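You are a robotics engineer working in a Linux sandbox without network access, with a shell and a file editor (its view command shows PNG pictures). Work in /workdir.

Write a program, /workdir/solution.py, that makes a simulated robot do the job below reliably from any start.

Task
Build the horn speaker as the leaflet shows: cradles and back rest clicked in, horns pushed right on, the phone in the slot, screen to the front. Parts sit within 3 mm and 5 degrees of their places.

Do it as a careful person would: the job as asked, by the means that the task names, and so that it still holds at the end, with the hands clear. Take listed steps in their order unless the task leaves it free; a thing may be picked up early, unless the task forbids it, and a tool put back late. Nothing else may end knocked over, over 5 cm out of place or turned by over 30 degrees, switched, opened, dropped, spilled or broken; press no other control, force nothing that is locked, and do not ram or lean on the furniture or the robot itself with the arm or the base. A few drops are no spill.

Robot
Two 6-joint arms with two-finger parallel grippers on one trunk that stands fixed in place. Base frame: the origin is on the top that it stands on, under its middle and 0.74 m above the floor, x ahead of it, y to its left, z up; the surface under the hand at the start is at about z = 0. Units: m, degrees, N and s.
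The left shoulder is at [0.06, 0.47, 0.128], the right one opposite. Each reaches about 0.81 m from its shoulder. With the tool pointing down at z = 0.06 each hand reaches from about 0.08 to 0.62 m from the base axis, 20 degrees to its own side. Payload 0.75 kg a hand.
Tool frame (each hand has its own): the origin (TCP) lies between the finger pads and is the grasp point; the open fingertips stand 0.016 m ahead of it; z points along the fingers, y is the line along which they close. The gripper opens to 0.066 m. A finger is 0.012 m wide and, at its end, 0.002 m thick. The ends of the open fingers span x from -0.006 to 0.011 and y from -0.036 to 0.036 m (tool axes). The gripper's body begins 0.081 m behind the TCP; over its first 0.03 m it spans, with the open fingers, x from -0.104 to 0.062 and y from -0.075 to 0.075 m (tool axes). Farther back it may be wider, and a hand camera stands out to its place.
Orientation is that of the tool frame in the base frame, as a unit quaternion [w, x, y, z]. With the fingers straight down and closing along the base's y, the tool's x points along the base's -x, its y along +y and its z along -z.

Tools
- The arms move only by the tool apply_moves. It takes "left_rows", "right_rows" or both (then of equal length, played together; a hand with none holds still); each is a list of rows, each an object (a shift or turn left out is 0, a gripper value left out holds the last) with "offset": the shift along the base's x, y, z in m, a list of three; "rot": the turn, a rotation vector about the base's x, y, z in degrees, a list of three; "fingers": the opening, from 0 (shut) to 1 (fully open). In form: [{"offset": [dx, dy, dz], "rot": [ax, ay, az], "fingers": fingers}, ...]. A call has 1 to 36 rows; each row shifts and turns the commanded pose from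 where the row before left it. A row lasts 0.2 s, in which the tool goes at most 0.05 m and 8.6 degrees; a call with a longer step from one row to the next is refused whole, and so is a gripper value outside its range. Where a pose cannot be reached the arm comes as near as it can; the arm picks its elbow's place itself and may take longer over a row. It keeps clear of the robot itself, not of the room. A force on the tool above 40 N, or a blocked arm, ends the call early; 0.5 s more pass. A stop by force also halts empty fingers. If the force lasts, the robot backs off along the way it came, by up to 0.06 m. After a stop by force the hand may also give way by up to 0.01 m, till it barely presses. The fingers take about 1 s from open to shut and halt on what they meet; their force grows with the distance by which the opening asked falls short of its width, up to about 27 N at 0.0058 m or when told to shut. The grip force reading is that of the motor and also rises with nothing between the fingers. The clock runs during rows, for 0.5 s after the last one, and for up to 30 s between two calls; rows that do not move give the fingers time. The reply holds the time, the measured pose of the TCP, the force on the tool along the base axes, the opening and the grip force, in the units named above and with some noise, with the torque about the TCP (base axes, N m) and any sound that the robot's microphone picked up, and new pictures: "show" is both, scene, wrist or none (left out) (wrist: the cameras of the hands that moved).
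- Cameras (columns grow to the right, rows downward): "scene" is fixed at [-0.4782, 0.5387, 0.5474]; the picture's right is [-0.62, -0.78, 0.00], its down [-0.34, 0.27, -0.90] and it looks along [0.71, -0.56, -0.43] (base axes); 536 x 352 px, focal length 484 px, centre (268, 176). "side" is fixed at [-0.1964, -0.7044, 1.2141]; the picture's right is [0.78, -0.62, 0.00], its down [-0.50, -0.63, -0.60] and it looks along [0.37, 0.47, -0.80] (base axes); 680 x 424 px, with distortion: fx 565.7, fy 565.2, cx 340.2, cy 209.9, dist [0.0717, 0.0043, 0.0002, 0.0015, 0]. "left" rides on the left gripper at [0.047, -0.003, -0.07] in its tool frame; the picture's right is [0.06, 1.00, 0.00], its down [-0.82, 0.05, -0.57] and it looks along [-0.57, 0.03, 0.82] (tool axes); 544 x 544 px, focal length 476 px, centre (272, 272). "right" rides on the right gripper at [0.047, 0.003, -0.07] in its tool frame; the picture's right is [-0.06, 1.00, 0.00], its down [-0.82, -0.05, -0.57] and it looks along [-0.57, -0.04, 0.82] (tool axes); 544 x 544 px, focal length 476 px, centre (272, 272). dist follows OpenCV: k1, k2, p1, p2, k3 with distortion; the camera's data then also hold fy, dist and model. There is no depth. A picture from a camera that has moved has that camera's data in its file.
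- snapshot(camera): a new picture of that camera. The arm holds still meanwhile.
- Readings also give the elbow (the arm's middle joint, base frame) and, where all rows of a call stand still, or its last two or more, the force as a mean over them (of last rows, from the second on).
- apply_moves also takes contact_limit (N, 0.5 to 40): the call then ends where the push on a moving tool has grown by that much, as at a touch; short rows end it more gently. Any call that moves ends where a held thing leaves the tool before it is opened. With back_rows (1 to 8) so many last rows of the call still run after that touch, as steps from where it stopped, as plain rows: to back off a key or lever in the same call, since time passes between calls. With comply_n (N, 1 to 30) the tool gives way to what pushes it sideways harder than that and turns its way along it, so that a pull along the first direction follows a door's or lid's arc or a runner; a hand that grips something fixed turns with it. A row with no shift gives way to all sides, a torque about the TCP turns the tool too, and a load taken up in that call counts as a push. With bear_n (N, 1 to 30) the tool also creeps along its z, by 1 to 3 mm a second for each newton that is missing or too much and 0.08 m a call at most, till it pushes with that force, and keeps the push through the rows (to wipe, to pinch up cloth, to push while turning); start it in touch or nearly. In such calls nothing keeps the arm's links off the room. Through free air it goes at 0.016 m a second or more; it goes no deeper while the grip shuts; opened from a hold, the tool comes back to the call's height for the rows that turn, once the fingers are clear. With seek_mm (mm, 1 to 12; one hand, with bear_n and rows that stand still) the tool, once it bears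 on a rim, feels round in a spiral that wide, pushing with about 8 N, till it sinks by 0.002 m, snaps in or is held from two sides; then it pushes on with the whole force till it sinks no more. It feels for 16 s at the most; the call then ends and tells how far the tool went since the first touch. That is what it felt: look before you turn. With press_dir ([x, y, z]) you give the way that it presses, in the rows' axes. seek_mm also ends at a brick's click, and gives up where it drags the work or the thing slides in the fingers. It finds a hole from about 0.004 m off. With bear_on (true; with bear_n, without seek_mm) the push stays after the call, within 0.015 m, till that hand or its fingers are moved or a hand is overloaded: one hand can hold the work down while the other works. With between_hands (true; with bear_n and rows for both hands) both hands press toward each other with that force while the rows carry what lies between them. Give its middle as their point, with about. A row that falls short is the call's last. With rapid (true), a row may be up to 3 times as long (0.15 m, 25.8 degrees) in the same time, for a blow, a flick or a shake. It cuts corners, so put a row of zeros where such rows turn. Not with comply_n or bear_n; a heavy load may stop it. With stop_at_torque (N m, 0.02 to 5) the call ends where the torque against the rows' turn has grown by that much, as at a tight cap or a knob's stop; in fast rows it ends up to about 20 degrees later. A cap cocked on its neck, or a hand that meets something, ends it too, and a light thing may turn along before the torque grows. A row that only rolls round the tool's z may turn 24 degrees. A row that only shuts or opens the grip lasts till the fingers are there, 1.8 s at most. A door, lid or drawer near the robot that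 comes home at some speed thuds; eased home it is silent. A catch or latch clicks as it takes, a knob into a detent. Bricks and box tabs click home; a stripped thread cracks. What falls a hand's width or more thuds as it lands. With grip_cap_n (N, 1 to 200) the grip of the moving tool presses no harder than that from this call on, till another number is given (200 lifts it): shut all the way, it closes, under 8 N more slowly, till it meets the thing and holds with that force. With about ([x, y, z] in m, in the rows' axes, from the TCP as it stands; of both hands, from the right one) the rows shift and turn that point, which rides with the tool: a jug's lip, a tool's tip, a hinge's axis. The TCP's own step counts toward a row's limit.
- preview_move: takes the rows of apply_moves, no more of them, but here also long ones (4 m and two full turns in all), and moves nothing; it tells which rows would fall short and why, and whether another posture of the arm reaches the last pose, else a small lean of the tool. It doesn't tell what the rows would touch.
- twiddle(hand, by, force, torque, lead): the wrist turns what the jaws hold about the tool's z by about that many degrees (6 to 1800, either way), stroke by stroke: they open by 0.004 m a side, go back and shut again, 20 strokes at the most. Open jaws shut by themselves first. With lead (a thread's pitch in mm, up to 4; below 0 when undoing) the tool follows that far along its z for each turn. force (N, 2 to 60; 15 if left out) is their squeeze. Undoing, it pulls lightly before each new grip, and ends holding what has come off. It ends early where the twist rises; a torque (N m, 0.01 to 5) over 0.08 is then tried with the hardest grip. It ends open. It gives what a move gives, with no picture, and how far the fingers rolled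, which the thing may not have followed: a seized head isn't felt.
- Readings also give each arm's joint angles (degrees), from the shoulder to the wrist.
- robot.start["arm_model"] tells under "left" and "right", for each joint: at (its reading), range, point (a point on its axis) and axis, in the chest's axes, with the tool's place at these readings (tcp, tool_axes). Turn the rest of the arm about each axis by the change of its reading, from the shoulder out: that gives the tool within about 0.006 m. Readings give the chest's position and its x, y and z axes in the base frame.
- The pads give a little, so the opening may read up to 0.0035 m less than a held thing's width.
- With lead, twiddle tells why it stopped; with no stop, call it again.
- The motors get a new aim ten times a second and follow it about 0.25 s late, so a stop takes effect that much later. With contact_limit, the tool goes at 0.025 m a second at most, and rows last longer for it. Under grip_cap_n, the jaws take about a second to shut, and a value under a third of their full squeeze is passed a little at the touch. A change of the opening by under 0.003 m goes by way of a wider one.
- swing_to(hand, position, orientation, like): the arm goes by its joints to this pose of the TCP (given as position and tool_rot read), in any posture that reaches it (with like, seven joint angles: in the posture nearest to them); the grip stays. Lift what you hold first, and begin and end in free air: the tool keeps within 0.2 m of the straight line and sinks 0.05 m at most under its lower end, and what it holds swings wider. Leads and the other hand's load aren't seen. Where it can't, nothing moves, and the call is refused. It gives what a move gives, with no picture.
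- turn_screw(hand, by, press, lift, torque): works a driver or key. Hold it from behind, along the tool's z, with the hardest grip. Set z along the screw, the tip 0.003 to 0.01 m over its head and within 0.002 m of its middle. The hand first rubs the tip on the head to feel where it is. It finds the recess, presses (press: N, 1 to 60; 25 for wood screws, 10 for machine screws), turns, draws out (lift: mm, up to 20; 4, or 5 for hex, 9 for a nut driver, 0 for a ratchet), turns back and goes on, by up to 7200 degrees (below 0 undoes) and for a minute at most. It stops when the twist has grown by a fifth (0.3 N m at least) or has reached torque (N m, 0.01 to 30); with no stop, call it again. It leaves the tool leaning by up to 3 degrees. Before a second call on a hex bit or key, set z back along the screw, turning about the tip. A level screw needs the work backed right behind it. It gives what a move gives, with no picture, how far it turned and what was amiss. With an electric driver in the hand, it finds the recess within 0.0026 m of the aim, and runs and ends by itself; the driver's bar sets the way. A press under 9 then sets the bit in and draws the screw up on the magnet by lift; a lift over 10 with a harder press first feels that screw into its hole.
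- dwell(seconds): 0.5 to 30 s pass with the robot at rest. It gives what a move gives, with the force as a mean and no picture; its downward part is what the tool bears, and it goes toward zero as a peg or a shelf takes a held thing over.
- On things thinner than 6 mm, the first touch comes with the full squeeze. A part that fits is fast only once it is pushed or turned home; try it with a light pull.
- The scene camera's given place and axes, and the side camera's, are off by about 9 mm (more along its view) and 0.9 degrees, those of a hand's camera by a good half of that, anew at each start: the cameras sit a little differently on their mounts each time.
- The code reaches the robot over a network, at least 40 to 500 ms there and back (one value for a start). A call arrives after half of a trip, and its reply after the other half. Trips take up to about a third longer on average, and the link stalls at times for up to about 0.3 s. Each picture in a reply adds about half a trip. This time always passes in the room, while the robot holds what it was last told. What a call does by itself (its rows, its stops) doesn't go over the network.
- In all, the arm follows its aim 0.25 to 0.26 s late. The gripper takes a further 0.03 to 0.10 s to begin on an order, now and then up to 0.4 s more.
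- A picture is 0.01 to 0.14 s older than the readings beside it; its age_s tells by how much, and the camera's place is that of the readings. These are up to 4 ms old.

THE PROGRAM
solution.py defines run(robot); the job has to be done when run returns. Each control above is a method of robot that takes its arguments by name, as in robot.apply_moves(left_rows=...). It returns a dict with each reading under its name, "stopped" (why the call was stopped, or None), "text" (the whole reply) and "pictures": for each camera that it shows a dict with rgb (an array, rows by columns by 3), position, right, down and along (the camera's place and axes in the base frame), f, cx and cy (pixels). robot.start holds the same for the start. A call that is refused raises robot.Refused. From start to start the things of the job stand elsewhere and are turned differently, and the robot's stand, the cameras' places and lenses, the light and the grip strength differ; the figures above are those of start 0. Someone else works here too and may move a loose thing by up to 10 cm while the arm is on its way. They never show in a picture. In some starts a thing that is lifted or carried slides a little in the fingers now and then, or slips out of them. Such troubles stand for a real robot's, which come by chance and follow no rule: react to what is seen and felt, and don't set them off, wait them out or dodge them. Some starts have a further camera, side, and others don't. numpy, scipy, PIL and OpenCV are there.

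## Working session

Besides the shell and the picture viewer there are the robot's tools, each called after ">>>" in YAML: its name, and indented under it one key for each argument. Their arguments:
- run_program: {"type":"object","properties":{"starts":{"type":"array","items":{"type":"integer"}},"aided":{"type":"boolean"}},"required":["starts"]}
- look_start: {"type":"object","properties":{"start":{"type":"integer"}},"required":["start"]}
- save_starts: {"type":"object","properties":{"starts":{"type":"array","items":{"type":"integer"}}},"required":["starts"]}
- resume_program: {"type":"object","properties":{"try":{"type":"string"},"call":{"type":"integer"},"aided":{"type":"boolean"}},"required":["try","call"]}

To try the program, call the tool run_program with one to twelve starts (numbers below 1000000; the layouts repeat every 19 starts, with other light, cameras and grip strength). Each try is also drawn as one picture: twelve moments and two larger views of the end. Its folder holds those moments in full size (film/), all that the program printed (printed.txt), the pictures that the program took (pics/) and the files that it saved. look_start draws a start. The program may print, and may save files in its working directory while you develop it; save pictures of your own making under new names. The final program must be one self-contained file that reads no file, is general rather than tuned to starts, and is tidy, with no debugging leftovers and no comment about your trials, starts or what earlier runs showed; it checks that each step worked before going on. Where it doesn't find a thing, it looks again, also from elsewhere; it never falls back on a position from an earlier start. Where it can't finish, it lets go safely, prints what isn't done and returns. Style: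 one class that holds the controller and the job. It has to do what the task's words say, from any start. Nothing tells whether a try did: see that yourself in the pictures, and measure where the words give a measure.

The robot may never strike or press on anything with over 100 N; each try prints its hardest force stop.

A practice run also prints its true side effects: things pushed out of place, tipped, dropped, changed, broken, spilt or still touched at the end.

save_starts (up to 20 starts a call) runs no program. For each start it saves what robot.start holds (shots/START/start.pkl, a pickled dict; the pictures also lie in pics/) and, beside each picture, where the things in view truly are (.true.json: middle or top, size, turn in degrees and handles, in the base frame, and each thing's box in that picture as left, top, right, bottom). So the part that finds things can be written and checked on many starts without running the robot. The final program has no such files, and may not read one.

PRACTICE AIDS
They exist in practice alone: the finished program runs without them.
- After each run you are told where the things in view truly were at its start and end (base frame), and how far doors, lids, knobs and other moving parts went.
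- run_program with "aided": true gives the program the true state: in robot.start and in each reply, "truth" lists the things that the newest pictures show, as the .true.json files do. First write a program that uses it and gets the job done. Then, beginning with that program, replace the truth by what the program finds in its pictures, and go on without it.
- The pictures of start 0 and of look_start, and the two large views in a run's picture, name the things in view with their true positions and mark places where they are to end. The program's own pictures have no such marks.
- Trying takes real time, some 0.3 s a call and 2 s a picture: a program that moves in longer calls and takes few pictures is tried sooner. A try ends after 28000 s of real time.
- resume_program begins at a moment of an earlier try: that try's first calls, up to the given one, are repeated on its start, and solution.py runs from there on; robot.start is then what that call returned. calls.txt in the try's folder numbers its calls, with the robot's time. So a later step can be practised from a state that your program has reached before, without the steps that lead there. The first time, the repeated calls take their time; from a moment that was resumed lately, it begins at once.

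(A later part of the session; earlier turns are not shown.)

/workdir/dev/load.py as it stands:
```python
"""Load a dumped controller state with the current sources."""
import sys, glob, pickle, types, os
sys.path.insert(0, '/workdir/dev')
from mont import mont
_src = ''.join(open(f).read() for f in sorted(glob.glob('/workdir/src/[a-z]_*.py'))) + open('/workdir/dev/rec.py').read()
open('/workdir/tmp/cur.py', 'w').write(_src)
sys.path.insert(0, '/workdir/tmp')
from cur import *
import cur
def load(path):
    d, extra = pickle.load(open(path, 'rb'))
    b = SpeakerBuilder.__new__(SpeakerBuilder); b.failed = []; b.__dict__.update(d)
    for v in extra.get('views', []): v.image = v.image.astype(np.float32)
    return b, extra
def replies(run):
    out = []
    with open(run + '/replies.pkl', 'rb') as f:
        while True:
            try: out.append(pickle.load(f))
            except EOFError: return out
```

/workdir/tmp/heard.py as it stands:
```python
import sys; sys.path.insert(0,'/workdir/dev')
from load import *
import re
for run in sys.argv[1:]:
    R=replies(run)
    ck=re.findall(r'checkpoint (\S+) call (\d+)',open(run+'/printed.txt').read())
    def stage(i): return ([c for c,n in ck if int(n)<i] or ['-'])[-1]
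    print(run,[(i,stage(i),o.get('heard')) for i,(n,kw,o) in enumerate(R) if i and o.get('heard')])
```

>>> run_program:
  starts: [30,39,28,19,47,48,49,52,54,55,56,57]

```text
start 30: the program ran to its end; ended at 941 s after 379 calls; force stops 0; side effects: none; picture: runs/036_start30/film.png
truly, at the start (base frame, m): grey sound duct middle [0.367, 0.221, 0.031], turned -11.0 degrees; orange horn middle [0.171, 0.23, 0.053], turned -90.0 degrees; orange horn middle [0.171, -0.32, 0.053], turned -90.0 degrees; teal phone middle [0.303, -0.11, 0.071], turned -90.0 degrees; notched cradle middle [0.283, -0.235, 0.04], turned -90.0 degrees; notched cradle middle [0.283, -0.29, 0.04], turned -90.0 degrees; padded back rest middle [0.293, 0.025, 0.073], turned -90.0 degrees; speaker leaflet middle [0.477, -0.053, 0.133], turned -93.0 degrees; speaker parts board middle [0.215, -0.045, 0.022], turned -90.0 degrees; slotted speaker base middle [0.18, -0.045, 0.015], turned -90.0 degrees
truly, at the end (base frame, m): grey sound duct middle [0.179, -0.046, 0.069], turned -90.0 degrees; orange horn middle [0.179, 0.046, 0.068], turned 180.0 degrees; orange horn middle [0.179, -0.137, 0.068], turned 0.0 degrees; teal phone middle [0.179, -0.045, 0.112], turned -90.0 degrees; notched cradle middle [0.179, -0.003, 0.043], turned -90.0 degrees; notched cradle middle [0.179, -0.089, 0.043], turned -90.0 degrees; padded back rest middle [0.201, -0.046, 0.076], turned -90.0 degrees; slotted speaker base middle [0.179, -0.046, 0.015], turned -90.0 degrees; speaker parts board middle [0.215, -0.045, 0.022], turned -90.0 degrees; speaker leaflet middle [0.477, -0.053, 0.133], turned -93.0 degrees
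The horn speaker is built.

start 39: the program ran to its end; ended at 953 s after 352 calls; force stops 0; side effects: none; picture: runs/036_start39/film.png
truly, at the start (base frame, m): grey sound duct middle [0.176, 0.205, 0.035], turned 9.0 degrees; orange horn middle [0.171, 0.33, 0.053], turned -90.0 degrees; orange horn middle [0.171, -0.22, 0.053], turned -90.0 degrees; teal phone middle [0.303, -0.01, 0.071], turned -90.0 degrees; notched cradle middle [0.283, -0.135, 0.04], turned -90.0 degrees; notched cradle middle [0.283, -0.19, 0.04], turned -90.0 degrees; padded back rest middle [0.282, 0.089, 0.025], turned -128.0 degrees; speaker leaflet middle [0.447, -0.013, 0.133], turned -89.0 degrees; speaker parts board middle [0.215, 0.055, 0.022], turned -90.0 degrees; slotted speaker base middle [0.18, 0.055, 0.015], turned -90.0 degrees
truly, at the end (base frame, m): grey sound duct middle [0.18, 0.055, 0.069], turned -90.0 degrees; orange horn middle [0.18, 0.147, 0.068], turned -180.0 degrees; orange horn middle [0.179, -0.036, 0.068], turned 0.0 degrees; teal phone middle [0.179, 0.054, 0.112], turned -90.0 degrees; notched cradle middle [0.18, 0.098, 0.043], turned -90.0 degrees; notched cradle middle [0.18, 0.012, 0.043], turned -90.0 degrees; padded back rest middle [0.202, 0.055, 0.076], turned -90.0 degrees; slotted speaker base middle [0.18, 0.055, 0.015], turned -90.0 degrees; speaker parts board middle [0.215, 0.055, 0.022], turned -90.0 degrees; speaker leaflet middle [0.447, -0.013, 0.133], turned -89.0 degrees
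The horn speaker is built.

start 28: the program ran to its end; ended at 857 s after 306 calls; force stops 0; side effects: none; picture: runs/036_start28/film.png
truly, at the start (base frame, m): grey sound duct middle [0.285, 0.236, 0.035], turned 72.0 degrees; orange horn middle [0.17, 0.23, 0.053], turned -90.0 degrees; orange horn middle [0.171, -0.32, 0.053], turned -90.0 degrees; teal phone middle [0.303, -0.11, 0.071], turned -90.0 degrees; notched cradle middle [0.283, -0.235, 0.04], turned -90.0 degrees; notched cradle middle [0.283, -0.29, 0.04], turned -90.0 degrees; padded back rest middle [0.293, 0.025, 0.073], turned -90.0 degrees; speaker leaflet middle [0.482, -0.019, 0.133], turned -88.0 degrees; speaker parts board middle [0.215, -0.045, 0.022], turned -90.0 degrees; slotted speaker base middle [0.18, -0.045, 0.015], turned -90.0 degrees
truly, at the end (base frame, m): grey sound duct middle [0.18, -0.046, 0.069], turned 90.0 degrees; orange horn middle [0.181, 0.046, 0.068], turned 180.0 degrees; orange horn middle [0.181, -0.137, 0.068], turned 0.0 degrees; teal phone middle [0.181, -0.047, 0.112], turned -90.0 degrees; notched cradle middle [0.18, -0.002, 0.043], turned -90.0 degrees; notched cradle middle [0.18, -0.088, 0.043], turned -90.0 degrees; padded back rest middle [0.202, -0.045, 0.076], turned -90.0 degrees; slotted speaker base middle [0.18, -0.045, 0.015], turned -90.0 degrees; speaker parts board middle [0.215, -0.045, 0.022], turned -90.0 degrees
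The horn speaker is built.

start 19: the program ran to its end; ended at 969 s after 367 calls; force stops 0; side effects: none; picture: runs/036_start19/film.png
truly, at the start (base frame, m): grey sound duct middle [0.413, 0.357, 0.026], turned 117.0 degrees; orange horn middle [0.171, 0.33, 0.053], turned -90.0 degrees; orange horn middle [0.171, -0.22, 0.053], turned -90.0 degrees; teal phone middle [0.303, -0.01, 0.071], turned -90.0 degrees; notched cradle middle [0.283, -0.135, 0.04], turned -90.0 degrees; notched cradle middle [0.283, -0.19, 0.04], turned -90.0 degrees; padded back rest middle [0.293, 0.125, 0.073], turned -90.0 degrees; speaker parts board middle [0.215, 0.055, 0.022], turned -90.0 degrees; slotted speaker base middle [0.18, 0.055, 0.015], turned -90.0 degrees; speaker leaflet middle [0.475, -0.033, 0.133], turned -85.0 degrees
truly, at the end (base frame, m): grey sound duct middle [0.181, 0.055, 0.069], turned 90.0 degrees; orange horn middle [0.18, 0.146, 0.068], turned 180.0 degrees; orange horn middle [0.18, -0.037, 0.068], turned 0.0 degrees; teal phone middle [0.18, 0.056, 0.112], turned -90.0 degrees; notched cradle middle [0.18, 0.098, 0.043], turned 90.0 degrees; notched cradle middle [0.18, 0.012, 0.043], turned -90.0 degrees; padded back rest middle [0.202, 0.055, 0.076], turned -90.0 degrees; slotted speaker base middle [0.18, 0.055, 0.015], turned -90.0 degrees; speaker parts board middle [0.215, 0.054, 0.022], turned -90.0 degrees; speaker leaflet middle [0.475, -0.033, 0.133], turned -85.0 degrees
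The horn speaker is built.

start 47: the program ran to its end; ended at 1067 s after 406 calls; force stops 0; side effects: none; picture: runs/036_start47/film.png
truly, at the start (base frame, m): grey sound duct middle [0.285, 0.236, 0.035], turned 72.0 degrees; orange horn middle [0.171, 0.23, 0.053], turned -90.0 degrees; orange horn middle [0.171, -0.32, 0.053], turned -90.0 degrees; teal phone middle [0.303, -0.11, 0.071], turned -90.0 degrees; notched cradle middle [0.283, -0.235, 0.04], turned -90.0 degrees; notched cradle middle [0.283, -0.29, 0.04], turned -90.0 degrees; padded back rest middle [0.293, 0.025, 0.073], turned -90.0 degrees; speaker leaflet middle [0.482, -0.019, 0.133], turned -88.0 degrees; speaker parts board middle [0.215, -0.045, 0.022], turned -90.0 degrees; slotted speaker base middle [0.18, -0.045, 0.015], turned -90.0 degrees
truly, at the end (base frame, m): grey sound duct middle [0.18, -0.046, 0.069], turned 91.0 degrees; orange horn middle [0.179, 0.045, 0.068], turned -180.0 degrees; orange horn middle [0.181, -0.138, 0.068], turned 0.0 degrees; teal phone middle [0.181, -0.047, 0.112], turned -89.0 degrees; notched cradle middle [0.18, -0.003, 0.043], turned -90.0 degrees; notched cradle middle [0.18, -0.089, 0.043], turned -90.0 degrees; padded back rest middle [0.202, -0.046, 0.076], turned -90.0 degrees; slotted speaker base middle [0.18, -0.046, 0.015], turned -90.0 degrees; speaker parts board middle [0.215, -0.046, 0.022], turned -90.0 degrees
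The horn speaker is built.

start 48: the program ran to its end; ended at 1018 s after 329 calls; force stops 0; side effects: none; picture: runs/036_start48/film.png
truly, at the start (base frame, m): grey sound duct middle [0.297, 0.223, 0.035], turned 100.0 degrees; orange horn middle [0.171, 0.23, 0.053], turned -90.0 degrees; orange horn middle [0.171, -0.32, 0.053], turned -90.0 degrees; teal phone middle [0.303, -0.11, 0.071], turned -90.0 degrees; notched cradle middle [0.283, -0.235, 0.04], turned -90.0 degrees; notched cradle middle [0.283, -0.29, 0.04], turned -90.0 degrees; padded back rest middle [0.293, 0.025, 0.073], turned -90.0 degrees; speaker leaflet middle [0.468, 0.029, 0.133], turned -84.0 degrees; speaker parts board middle [0.215, -0.045, 0.022], turned -90.0 degrees; slotted speaker base middle [0.18, -0.045, 0.015], turned -90.0 degrees
truly, at the end (base frame, m): grey sound duct middle [0.18, -0.045, 0.069], turned -90.0 degrees; orange horn middle [0.18, 0.047, 0.068], turned 180.0 degrees; orange horn middle [0.18, -0.137, 0.068], turned 0.0 degrees; teal phone middle [0.18, -0.046, 0.112], turned -90.0 degrees; notched cradle middle [0.18, -0.002, 0.043], turned -90.0 degrees; notched cradle middle [0.18, -0.088, 0.043], turned -90.0 degrees; padded back rest middle [0.202, -0.045, 0.076], turned -90.0 degrees; slotted speaker base middle [0.18, -0.045, 0.015], turned -90.0 degrees; speaker parts board middle [0.215, -0.045, 0.022], turned -90.0 degrees; speaker leaflet middle [0.468, 0.029, 0.133], turned -84.0 degrees
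Trying again: the duct isn't where it was.
The horn speaker is built.

start 49: the program ran to its end; ended at 937 s after 354 calls; force stops 0; side effects: none; picture: runs/036_start49/film.png
truly, at the start (base frame, m): grey sound duct middle [0.367, 0.222, 0.031], turned -11.0 degrees; orange horn middle [0.17, 0.23, 0.053], turned -90.0 degrees; orange horn middle [0.171, -0.32, 0.053], turned -90.0 degrees; teal phone middle [0.303, -0.11, 0.071], turned -90.0 degrees; notched cradle middle [0.283, -0.235, 0.04], turned -90.0 degrees; notched cradle middle [0.283, -0.29, 0.04], turned -90.0 degrees; padded back rest middle [0.293, 0.025, 0.073], turned -90.0 degrees; speaker leaflet middle [0.477, -0.053, 0.133], turned -92.0 degrees; speaker parts board middle [0.215, -0.045, 0.022], turned -90.0 degrees; slotted speaker base middle [0.18, -0.045, 0.015], turned -90.0 degrees
truly, at the end (base frame, m): grey sound duct middle [0.18, -0.044, 0.069], turned -90.0 degrees; orange horn middle [0.18, 0.046, 0.068], turned 180.0 degrees; orange horn middle [0.18, -0.136, 0.068], turned 0.0 degrees; teal phone middle [0.18, -0.044, 0.112], turned -90.0 degrees; notched cradle middle [0.18, -0.002, 0.043], turned -90.0 degrees; notched cradle middle [0.18, -0.088, 0.043], turned -90.0 degrees; padded back rest middle [0.202, -0.045, 0.076], turned -90.0 degrees; slotted speaker base middle [0.18, -0.045, 0.015], turned -90.0 degrees; speaker parts board middle [0.215, -0.045, 0.022], turned -90.0 degrees; speaker leaflet middle [0.477, -0.053, 0.133], turned -92.0 degrees
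The horn speaker is built.

start 52: the program ran to its end; ended at 921 s after 323 calls; force stops 0; side effects: none; picture: runs/036_start52/film.png
truly, at the start (base frame, m): grey sound duct middle [0.351, 0.354, 0.031], turned 140.0 degrees; orange horn middle [0.171, 0.33, 0.053], turned -90.0 degrees; orange horn middle [0.171, -0.22, 0.053], turned -90.0 degrees; teal phone middle [0.303, -0.01, 0.071], turned -90.0 degrees; notched cradle middle [0.283, -0.135, 0.04], turned -90.0 degrees; notched cradle middle [0.283, -0.19, 0.04], turned -90.0 degrees; padded back rest middle [0.293, 0.125, 0.073], turned -90.0 degrees; speaker parts board middle [0.215, 0.055, 0.022], turned -90.0 degrees; speaker leaflet middle [0.475, -0.016, 0.133], turned -87.0 degrees; slotted speaker base middle [0.18, 0.055, 0.015], turned -90.0 degrees
truly, at the end (base frame, m): grey sound duct middle [0.18, 0.055, 0.069], turned 90.0 degrees; orange horn middle [0.18, 0.147, 0.068], turned 180.0 degrees; orange horn middle [0.18, -0.036, 0.068], turned 0.0 degrees; teal phone middle [0.181, 0.054, 0.112], turned -90.0 degrees; notched cradle middle [0.179, 0.099, 0.043], turned 90.0 degrees; notched cradle middle [0.179, 0.013, 0.043], turned -90.0 degrees; padded back rest middle [0.201, 0.055, 0.076], turned -90.0 degrees; slotted speaker base middle [0.179, 0.056, 0.015], turned -90.0 degrees; speaker parts board middle [0.215, 0.055, 0.022], turned -90.0 degrees
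The horn speaker is built.

start 54: the program ran to its end; ended at 1389 s after 466 calls; force stops 0; side effects: none; picture: runs/036_start54/film.png
truly, at the start (base frame, m): grey sound duct middle [0.321, 0.359, 0.035], turned -43.0 degrees; orange horn middle [0.171, 0.33, 0.053], turned -90.0 degrees; orange horn middle [0.171, -0.22, 0.053], turned -90.0 degrees; teal phone middle [0.303, -0.01, 0.071], turned -90.0 degrees; notched cradle middle [0.283, -0.135, 0.04], turned -90.0 degrees; notched cradle middle [0.283, -0.19, 0.04], turned -90.0 degrees; padded back rest middle [0.312, 0.117, 0.034], turned 93.0 degrees; speaker leaflet middle [0.481, 0.042, 0.133], turned -96.0 degrees; speaker parts board middle [0.215, 0.055, 0.022], turned -90.0 degrees; slotted speaker base middle [0.18, 0.055, 0.015], turned -90.0 degrees; wallet parts board middle [0.343, 0.235, -0.198], turned -90.0 degrees
truly, at the end (base frame, m): grey sound duct middle [0.18, 0.056, 0.069], turned -90.0 degrees; orange horn middle [0.179, 0.148, 0.068], turned -179.0 degrees; orange horn middle [0.18, -0.035, 0.068], turned 0.0 degrees; teal phone middle [0.179, 0.057, 0.112], turned -90.0 degrees; notched cradle middle [0.18, 0.099, 0.043], turned -90.0 degrees; notched cradle middle [0.18, 0.013, 0.043], turned -90.0 degrees; padded back rest middle [0.202, 0.056, 0.076], turned -90.0 degrees; slotted speaker base middle [0.18, 0.056, 0.015], turned -90.0 degrees; speaker parts board middle [0.215, 0.055, 0.022], turned -90.0 degrees; speaker leaflet middle [0.481, 0.042, 0.133], turned -96.0 degrees
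Trying again: the right horn isn't where it was.
Trying again: the back rest didn't go into its place.
The horn speaker is built.

start 55: the program ran to its end; ended at 1176 s after 437 calls; force stops 0; side effects: none; picture: runs/036_start55/film.png
truly, at the start (base frame, m): grey sound duct middle [0.341, 0.266, 0.033], turned -88.0 degrees; orange horn middle [0.171, 0.23, 0.053], turned -90.0 degrees; orange horn middle [0.171, -0.32, 0.053], turned -90.0 degrees; teal phone middle [0.303, -0.11, 0.071], turned -90.0 degrees; notched cradle middle [0.283, -0.235, 0.04], turned -90.0 degrees; notched cradle middle [0.283, -0.29, 0.04], turned -90.0 degrees; padded back rest middle [0.293, 0.025, 0.073], turned -90.0 degrees; speaker parts board middle [0.215, -0.045, 0.022], turned -90.0 degrees; slotted speaker base middle [0.18, -0.045, 0.015], turned -90.0 degrees; speaker leaflet middle [0.464, -0.112, 0.133], turned -89.0 degrees
truly, at the end (base frame, m): grey sound duct middle [0.18, -0.047, 0.069], turned -90.0 degrees; orange horn middle [0.18, 0.045, 0.068], turned -180.0 degrees; orange horn middle [0.18, -0.138, 0.068], turned 0.0 degrees; teal phone middle [0.179, -0.048, 0.112], turned -90.0 degrees; notched cradle middle [0.18, -0.003, 0.043], turned -90.0 degrees; notched cradle middle [0.18, -0.089, 0.043], turned -90.0 degrees; padded back rest middle [0.202, -0.046, 0.076], turned -90.0 degrees; speaker leaflet middle [0.464, -0.112, 0.133], turned -89.0 degrees; slotted speaker base middle [0.18, -0.046, 0.015], turned -90.0 degrees; speaker parts board middle [0.215, -0.046, 0.022], turned -90.0 degrees
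   STOP 36 stopped in row 8 (right hand): the held thing left the tool; the commanded pose is now the measured 
Trying again: the left cradle slipped out of the fingers.
Trying again: the duct isn't where it was.
The horn speaker is built.

start 56: the program ran to its end; ended at 1106 s after 403 calls; force stops 0; side effects: none; picture: runs/036_start56/film.png
truly, at the start (base frame, m): grey sound duct middle [0.242, 0.208, 0.035], turned -16.0 degrees; orange horn middle [0.171, 0.33, 0.053], turned -90.0 degrees; orange horn middle [0.171, -0.22, 0.053], turned -90.0 degrees; teal phone middle [0.303, -0.01, 0.071], turned -90.0 degrees; notched cradle middle [0.283, -0.135, 0.04], turned -90.0 degrees; notched cradle middle [0.283, -0.19, 0.04], turned -90.0 degrees; padded back rest middle [0.284, 0.077, 0.02], turned 57.0 degrees; speaker leaflet middle [0.462, -0.004, 0.133], turned -93.0 degrees; speaker parts board middle [0.215, 0.055, 0.022], turned -90.0 degrees; slotted speaker base middle [0.18, 0.055, 0.015], turned -90.0 degrees
truly, at the end (base frame, m): grey sound duct middle [0.18, 0.054, 0.069], turned -91.0 degrees; orange horn middle [0.181, 0.146, 0.068], turned 180.0 degrees; orange horn middle [0.179, -0.037, 0.068], turned 0.0 degrees; teal phone middle [0.181, 0.055, 0.112], turned -90.0 degrees; notched cradle middle [0.18, 0.097, 0.043], turned -90.0 degrees; notched cradle middle [0.18, 0.011, 0.043], turned -90.0 degrees; padded back rest middle [0.202, 0.054, 0.076], turned -90.0 degrees; slotted speaker base middle [0.18, 0.054, 0.015], turned -90.0 degrees; speaker parts board middle [0.215, 0.055, 0.022], turned -90.0 degrees
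Trying again: the right horn isn't where it was.
The horn speaker is built.

start 57: the program ran to its end; ended at 978 s after 375 calls; force stops 0; side effects: none; picture: runs/036_start57/film.png
truly, at the start (base frame, m): grey sound duct middle [0.413, 0.357, 0.026], turned 117.0 degrees; orange horn middle [0.171, 0.33, 0.053], turned -90.0 degrees; orange horn middle [0.171, -0.22, 0.053], turned -90.0 degrees; teal phone middle [0.303, -0.01, 0.071], turned -90.0 degrees; notched cradle middle [0.283, -0.135, 0.04], turned -90.0 degrees; notched cradle middle [0.283, -0.19, 0.04], turned -90.0 degrees; padded back rest middle [0.293, 0.125, 0.073], turned -90.0 degrees; speaker parts board middle [0.215, 0.055, 0.022], turned -90.0 degrees; slotted speaker base middle [0.18, 0.055, 0.015], turned -90.0 degrees; speaker leaflet middle [0.475, -0.033, 0.133], turned -85.0 degrees
truly, at the end (base frame, m): grey sound duct middle [0.181, 0.054, 0.069], turned 90.0 degrees; orange horn middle [0.181, 0.145, 0.068], turned -180.0 degrees; orange horn middle [0.18, -0.037, 0.068], turned 0.0 degrees; teal phone middle [0.181, 0.053, 0.112], turned -90.0 degrees; notched cradle middle [0.18, 0.097, 0.043], turned 90.0 degrees; notched cradle middle [0.18, 0.011, 0.043], turned -90.0 degrees; padded back rest middle [0.202, 0.054, 0.076], turned -90.0 degrees; slotted speaker base middle [0.18, 0.054, 0.015], turned -90.0 degrees; speaker parts board middle [0.215, 0.054, 0.022], turned -90.0 degrees; speaker leaflet middle [0.475, -0.033, 0.133], turned -85.0 degrees
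The horn speaker is built.
```

```bash
cd /workdir; python3 tmp/heard.py $(ls -d runs/036_* | xargs -n1 basename) 2>&1 | cut -c1-200; for r in runs/036_*; do echo == $r; grep -A8 "inspect" $r/notes.txt | tail -8 | cut -c1-100; done
```

```text
Traceback (most recent call last):
  File "/workdir/tmp/heard.py", line 5, in <module>
    R=replies(run)
  File "/workdir/dev/load.py", line 17, in replies
    with open(run + '/replies.pkl', 'rb') as f:
         ~~~~^^^^^^^^^^^^^^^^^^^^^^^^^^^^
FileNotFoundError: [Errno 2] No such file or directory: '036_start19/replies.pkl'
== runs/036_start19
      left cradle [-0.02  0.08  0.12  0.08  0.01  0.1 ] 
      right cradle [-0.04  0.02  0.14  0.02 -0.03  0.1 ] 
      duct [ 0.14  0.23  0.13  0.02 -0.07  0.06] 
      left horn [-0.06  1.08 -1.17 -2.45 -0.02 -0.03] 
      right horn [-0.1  -0.81 -1.17  2.14 -0.13 -0.15] 
      back rest [ 0.03  0.02 -0.6   0.07 -0.08 -0.14] 
      phone [-0.67  1.09  0.15  0.01 -0.02 -0.05]
   ==== checkpoint 10_end call 366 t 962
== runs/036_start28
      left cradle [-0.02  0.02  0.19 -0.12 -0.05 -0.1 ] 
      right cradle [ 0.01  0.04  0.12  0.07 -0.01  0.29] 
      duct [ 0.62 -0.69  0.19  0.01 -0.1   0.07] 
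      left horn [ 0.85  0.96 -1.21 -2.36  0.04  0.01] 
      right horn [ 1.24 -1.23 -1.12  2.4  -0.02  0.33] 
      back rest [ 0.03 -0.01 -0.43  0.04 -0.2   0.15] 
      phone [ 1.58 -1.38  0.18  0.    0.    0.13]
   ==== checkpoint 10_end call 305 t 850
== runs/036_start30
      left cradle [-0.02  0.06  0.07 -0.01 -0.03 -0.14] 
      right cradle [ 0.   -0.06  0.02  0.13  0.01  0.05] 
      duct [ 0.12  0.25  0.12  0.03 -0.05 -0.04] 
      left horn [-0.01  1.01 -1.19 -2.41 -0.09 -0.21] 
      right horn [-0.14 -0.93 -1.22  2.35  0.04  0.05] 
      back rest [ 0.05 -0.01 -0.51  0.   -0.03 -0.04] 
      phone [0.07 1.02 0.13 0.02 0.01 0.05]
   ==== checkpoint 10_end call 378 t 934
== runs/036_start39
      left cradle [-0.01  0.02  0.05  0.03 -0.05  0.03] 
      right cradle [ 0.02 -0.05  0.09  0.2  -0.05  0.08] 
      duct [ 0.01 -0.54  0.09  0.   -0.04 -0.2 ] 
      left horn [ 0.1   1.01 -1.28 -2.5   0.1   0.08] 
      right horn [-0.66 -0.71 -1.1   2.04  0.01 -0.03] 
      back rest [ 0.05 -0.   -0.58  0.07 -0.07  0.05] 
      phone [-0.01 -1.23  0.07  0.03 -0.01 -0.36]
   ==== checkpoint 11_end call 351 t 946
== runs/036_start47
      left cradle [-0.1  -0.01  0.17 -0.02 -0.03  0.2 ] 
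      right cradle [ 0.01 -0.02  0.09  0.07  0.01 -0.13] 
      duct [-0.05  0.73  0.19  0.05 -0.08  0.69] 
      left horn [-1.26  0.08 -0.56 -0.72 -0.09  0.42] 
      right horn [ 0.9  -1.18 -1.29  2.52  0.07 -0.17] 
      back rest [-0.02  0.01 -0.65  0.03 -0.1  -0.1 ] 
      phone [ 0.89 -0.28  0.17  0.02 -0.02  0.84]
   ==== checkpoint 10_end call 405 t 1059
== runs/036_start48
      left cradle [-0.    0.08  0.18 -0.   -0.02  0.03] 
      right cradle [ 0.02  0.01  0.17 -0.01  0.02  0.02] 
      duct [ 0.09 -0.24  0.18 -0.02 -0.07 -0.04] 
      left horn [-0.56  1.11 -1.13 -2.43  0.03  0.12] 
      right horn [ 0.03 -0.93 -1.2   2.36  0.   -0.08] 
      back rest [ 0.03 -0.1  -0.55 -0.04 -0.08  0.3 ] 
      phone [ 0.1  -0.83  0.15  0.01 -0.06  0.36]
   ==== checkpoint 11_end call 328 t 1010
== runs/036_start49
      left cradle [-0.05  0.07  0.05 -0.05 -0.02 -0.05] 
      right cradle [-0.04 -0.03 -0.07  0.05 -0.1  -0.23] 
      duct [ 0.6   0.42  0.09  0.02 -0.08  0.02] 
      left horn [ 0.12  0.13 -0.64 -0.77 -0.11 -0.15] 
      right horn [ 0.13 -0.1  -0.68  0.7  -0.01 -0.33] 
      back rest [ 0.01 -0.04 -0.45  0.02 -0.08  0.07] 
      phone [-0.08  1.25  0.1   0.03 -0.01  0.05]
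   ==== checkpoint 10_end call 353 t 930
== runs/036_start52
      left cradle [ 0.03  0.05  0.2  -0.02 -0.13 -0.01] 
      right cradle [ 0.04  0.    0.13  0.28 -0.05  0.35] 
      duct [ 0.45 -0.28  0.11  0.01 -0.1   0.06] 
      left horn [ 0.79  0.96 -1.14 -2.27  0.04 -0.03] 
      right horn [ 0.91 -0.83 -1.19  2.24 -0.04  0.08] 
      back rest [ 0.04  0.07 -0.48  0.06 -0.23  0.04] 
      phone [ 1.27 -1.07  0.05  0.03 -0.02  0.05]
   ==== checkpoint 10_end call 322 t 914
== runs/036_start54
      left cradle [-0.03  0.05  0.16  0.07  0.02  0.45] 
      right cradle [-0.01 -0.08  0.15  0.28 -0.02 -0.23] 
      duct [ 0.19  0.33  0.17 -0.01 -0.02  0.59] 
      left horn [-0.71  1.2  -1.14 -2.46 -0.01  0.68] 
      right horn [ 0.42  0.18 -0.34 -0.08 -0.21 -0.39] 
      back rest [ 0.05 -0.   -0.6   0.02 -0.03 -0.14] 
      phone [-0.6   1.18  0.18  0.01  0.    0.54]
   ==== checkpoint 12_end call 465 t 1382
== runs/036_start55
      left cradle [-0.03 -0.03  0.09 -0.05 -0.04 -0.1 ] 
      right cradle [ 0.06 -0.04  0.08  0.2  -0.04 -0.08] 
      duct [-0.09 -0.49  0.05  0.04 -0.06 -0.07] 
      left horn [ 0.19  0.12 -0.69 -0.74 -0.03  0.13] 
      right horn [ 0.28 -1.21 -1.27  2.34 -0.    0.01] 
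      back rest [ 0.04 -0.16 -0.65 -0.06 -0.17  0.4 ] 
      phone [-0.93 -1.51 -0.02  0.05 -0.   -0.03]
   ==== checkpoint 12_end call 436 t 1168
== runs/036_start56
      left cradle [-0.01  0.02  0.11  0.   -0.02 -0.25] 
      right cradle [ 0.02 -0.06  0.06  0.14  0.01 -0.31] 
      duct [-0.17 -0.48  0.19  0.03 -0.   -0.36] 
      left horn [ 0.14  0.45 -0.85 -1.59 -0.03 -0.15] 
      right horn [-0.65 -0.39 -0.73  1.39 -0.   -0.34] 
      back rest [ 0.05  0.1  -0.47  0.03 -0.03 -0.32] 
      phone [ 0.85  0.14  0.2  -0.01 -0.02 -0.17]
   ==== checkpoint 11_end call 402 t 1099
== runs/036_start57
      left cradle [ 0.03  0.06  0.19  0.   -0.08  0.16] 
      right cradle [0.02 0.04 0.18 0.1  0.01 0.13] 
      duct [ 0.37 -0.04  0.17 -0.04 -0.06 -0.34] 
      left horn [ 0.95  0.13 -0.5  -0.53  0.04  0.23] 
      right horn [-0.61 -0.26 -0.72  1.16  0.04 -0.01] 
      back rest [ 0.09  0.04 -0.4   0.13 -0.13  0.24] 
      phone [ 0.73 -0.95  0.16 -0.02 -0.04 -0.22]
   ==== checkpoint 10_end call 374 t 970
```

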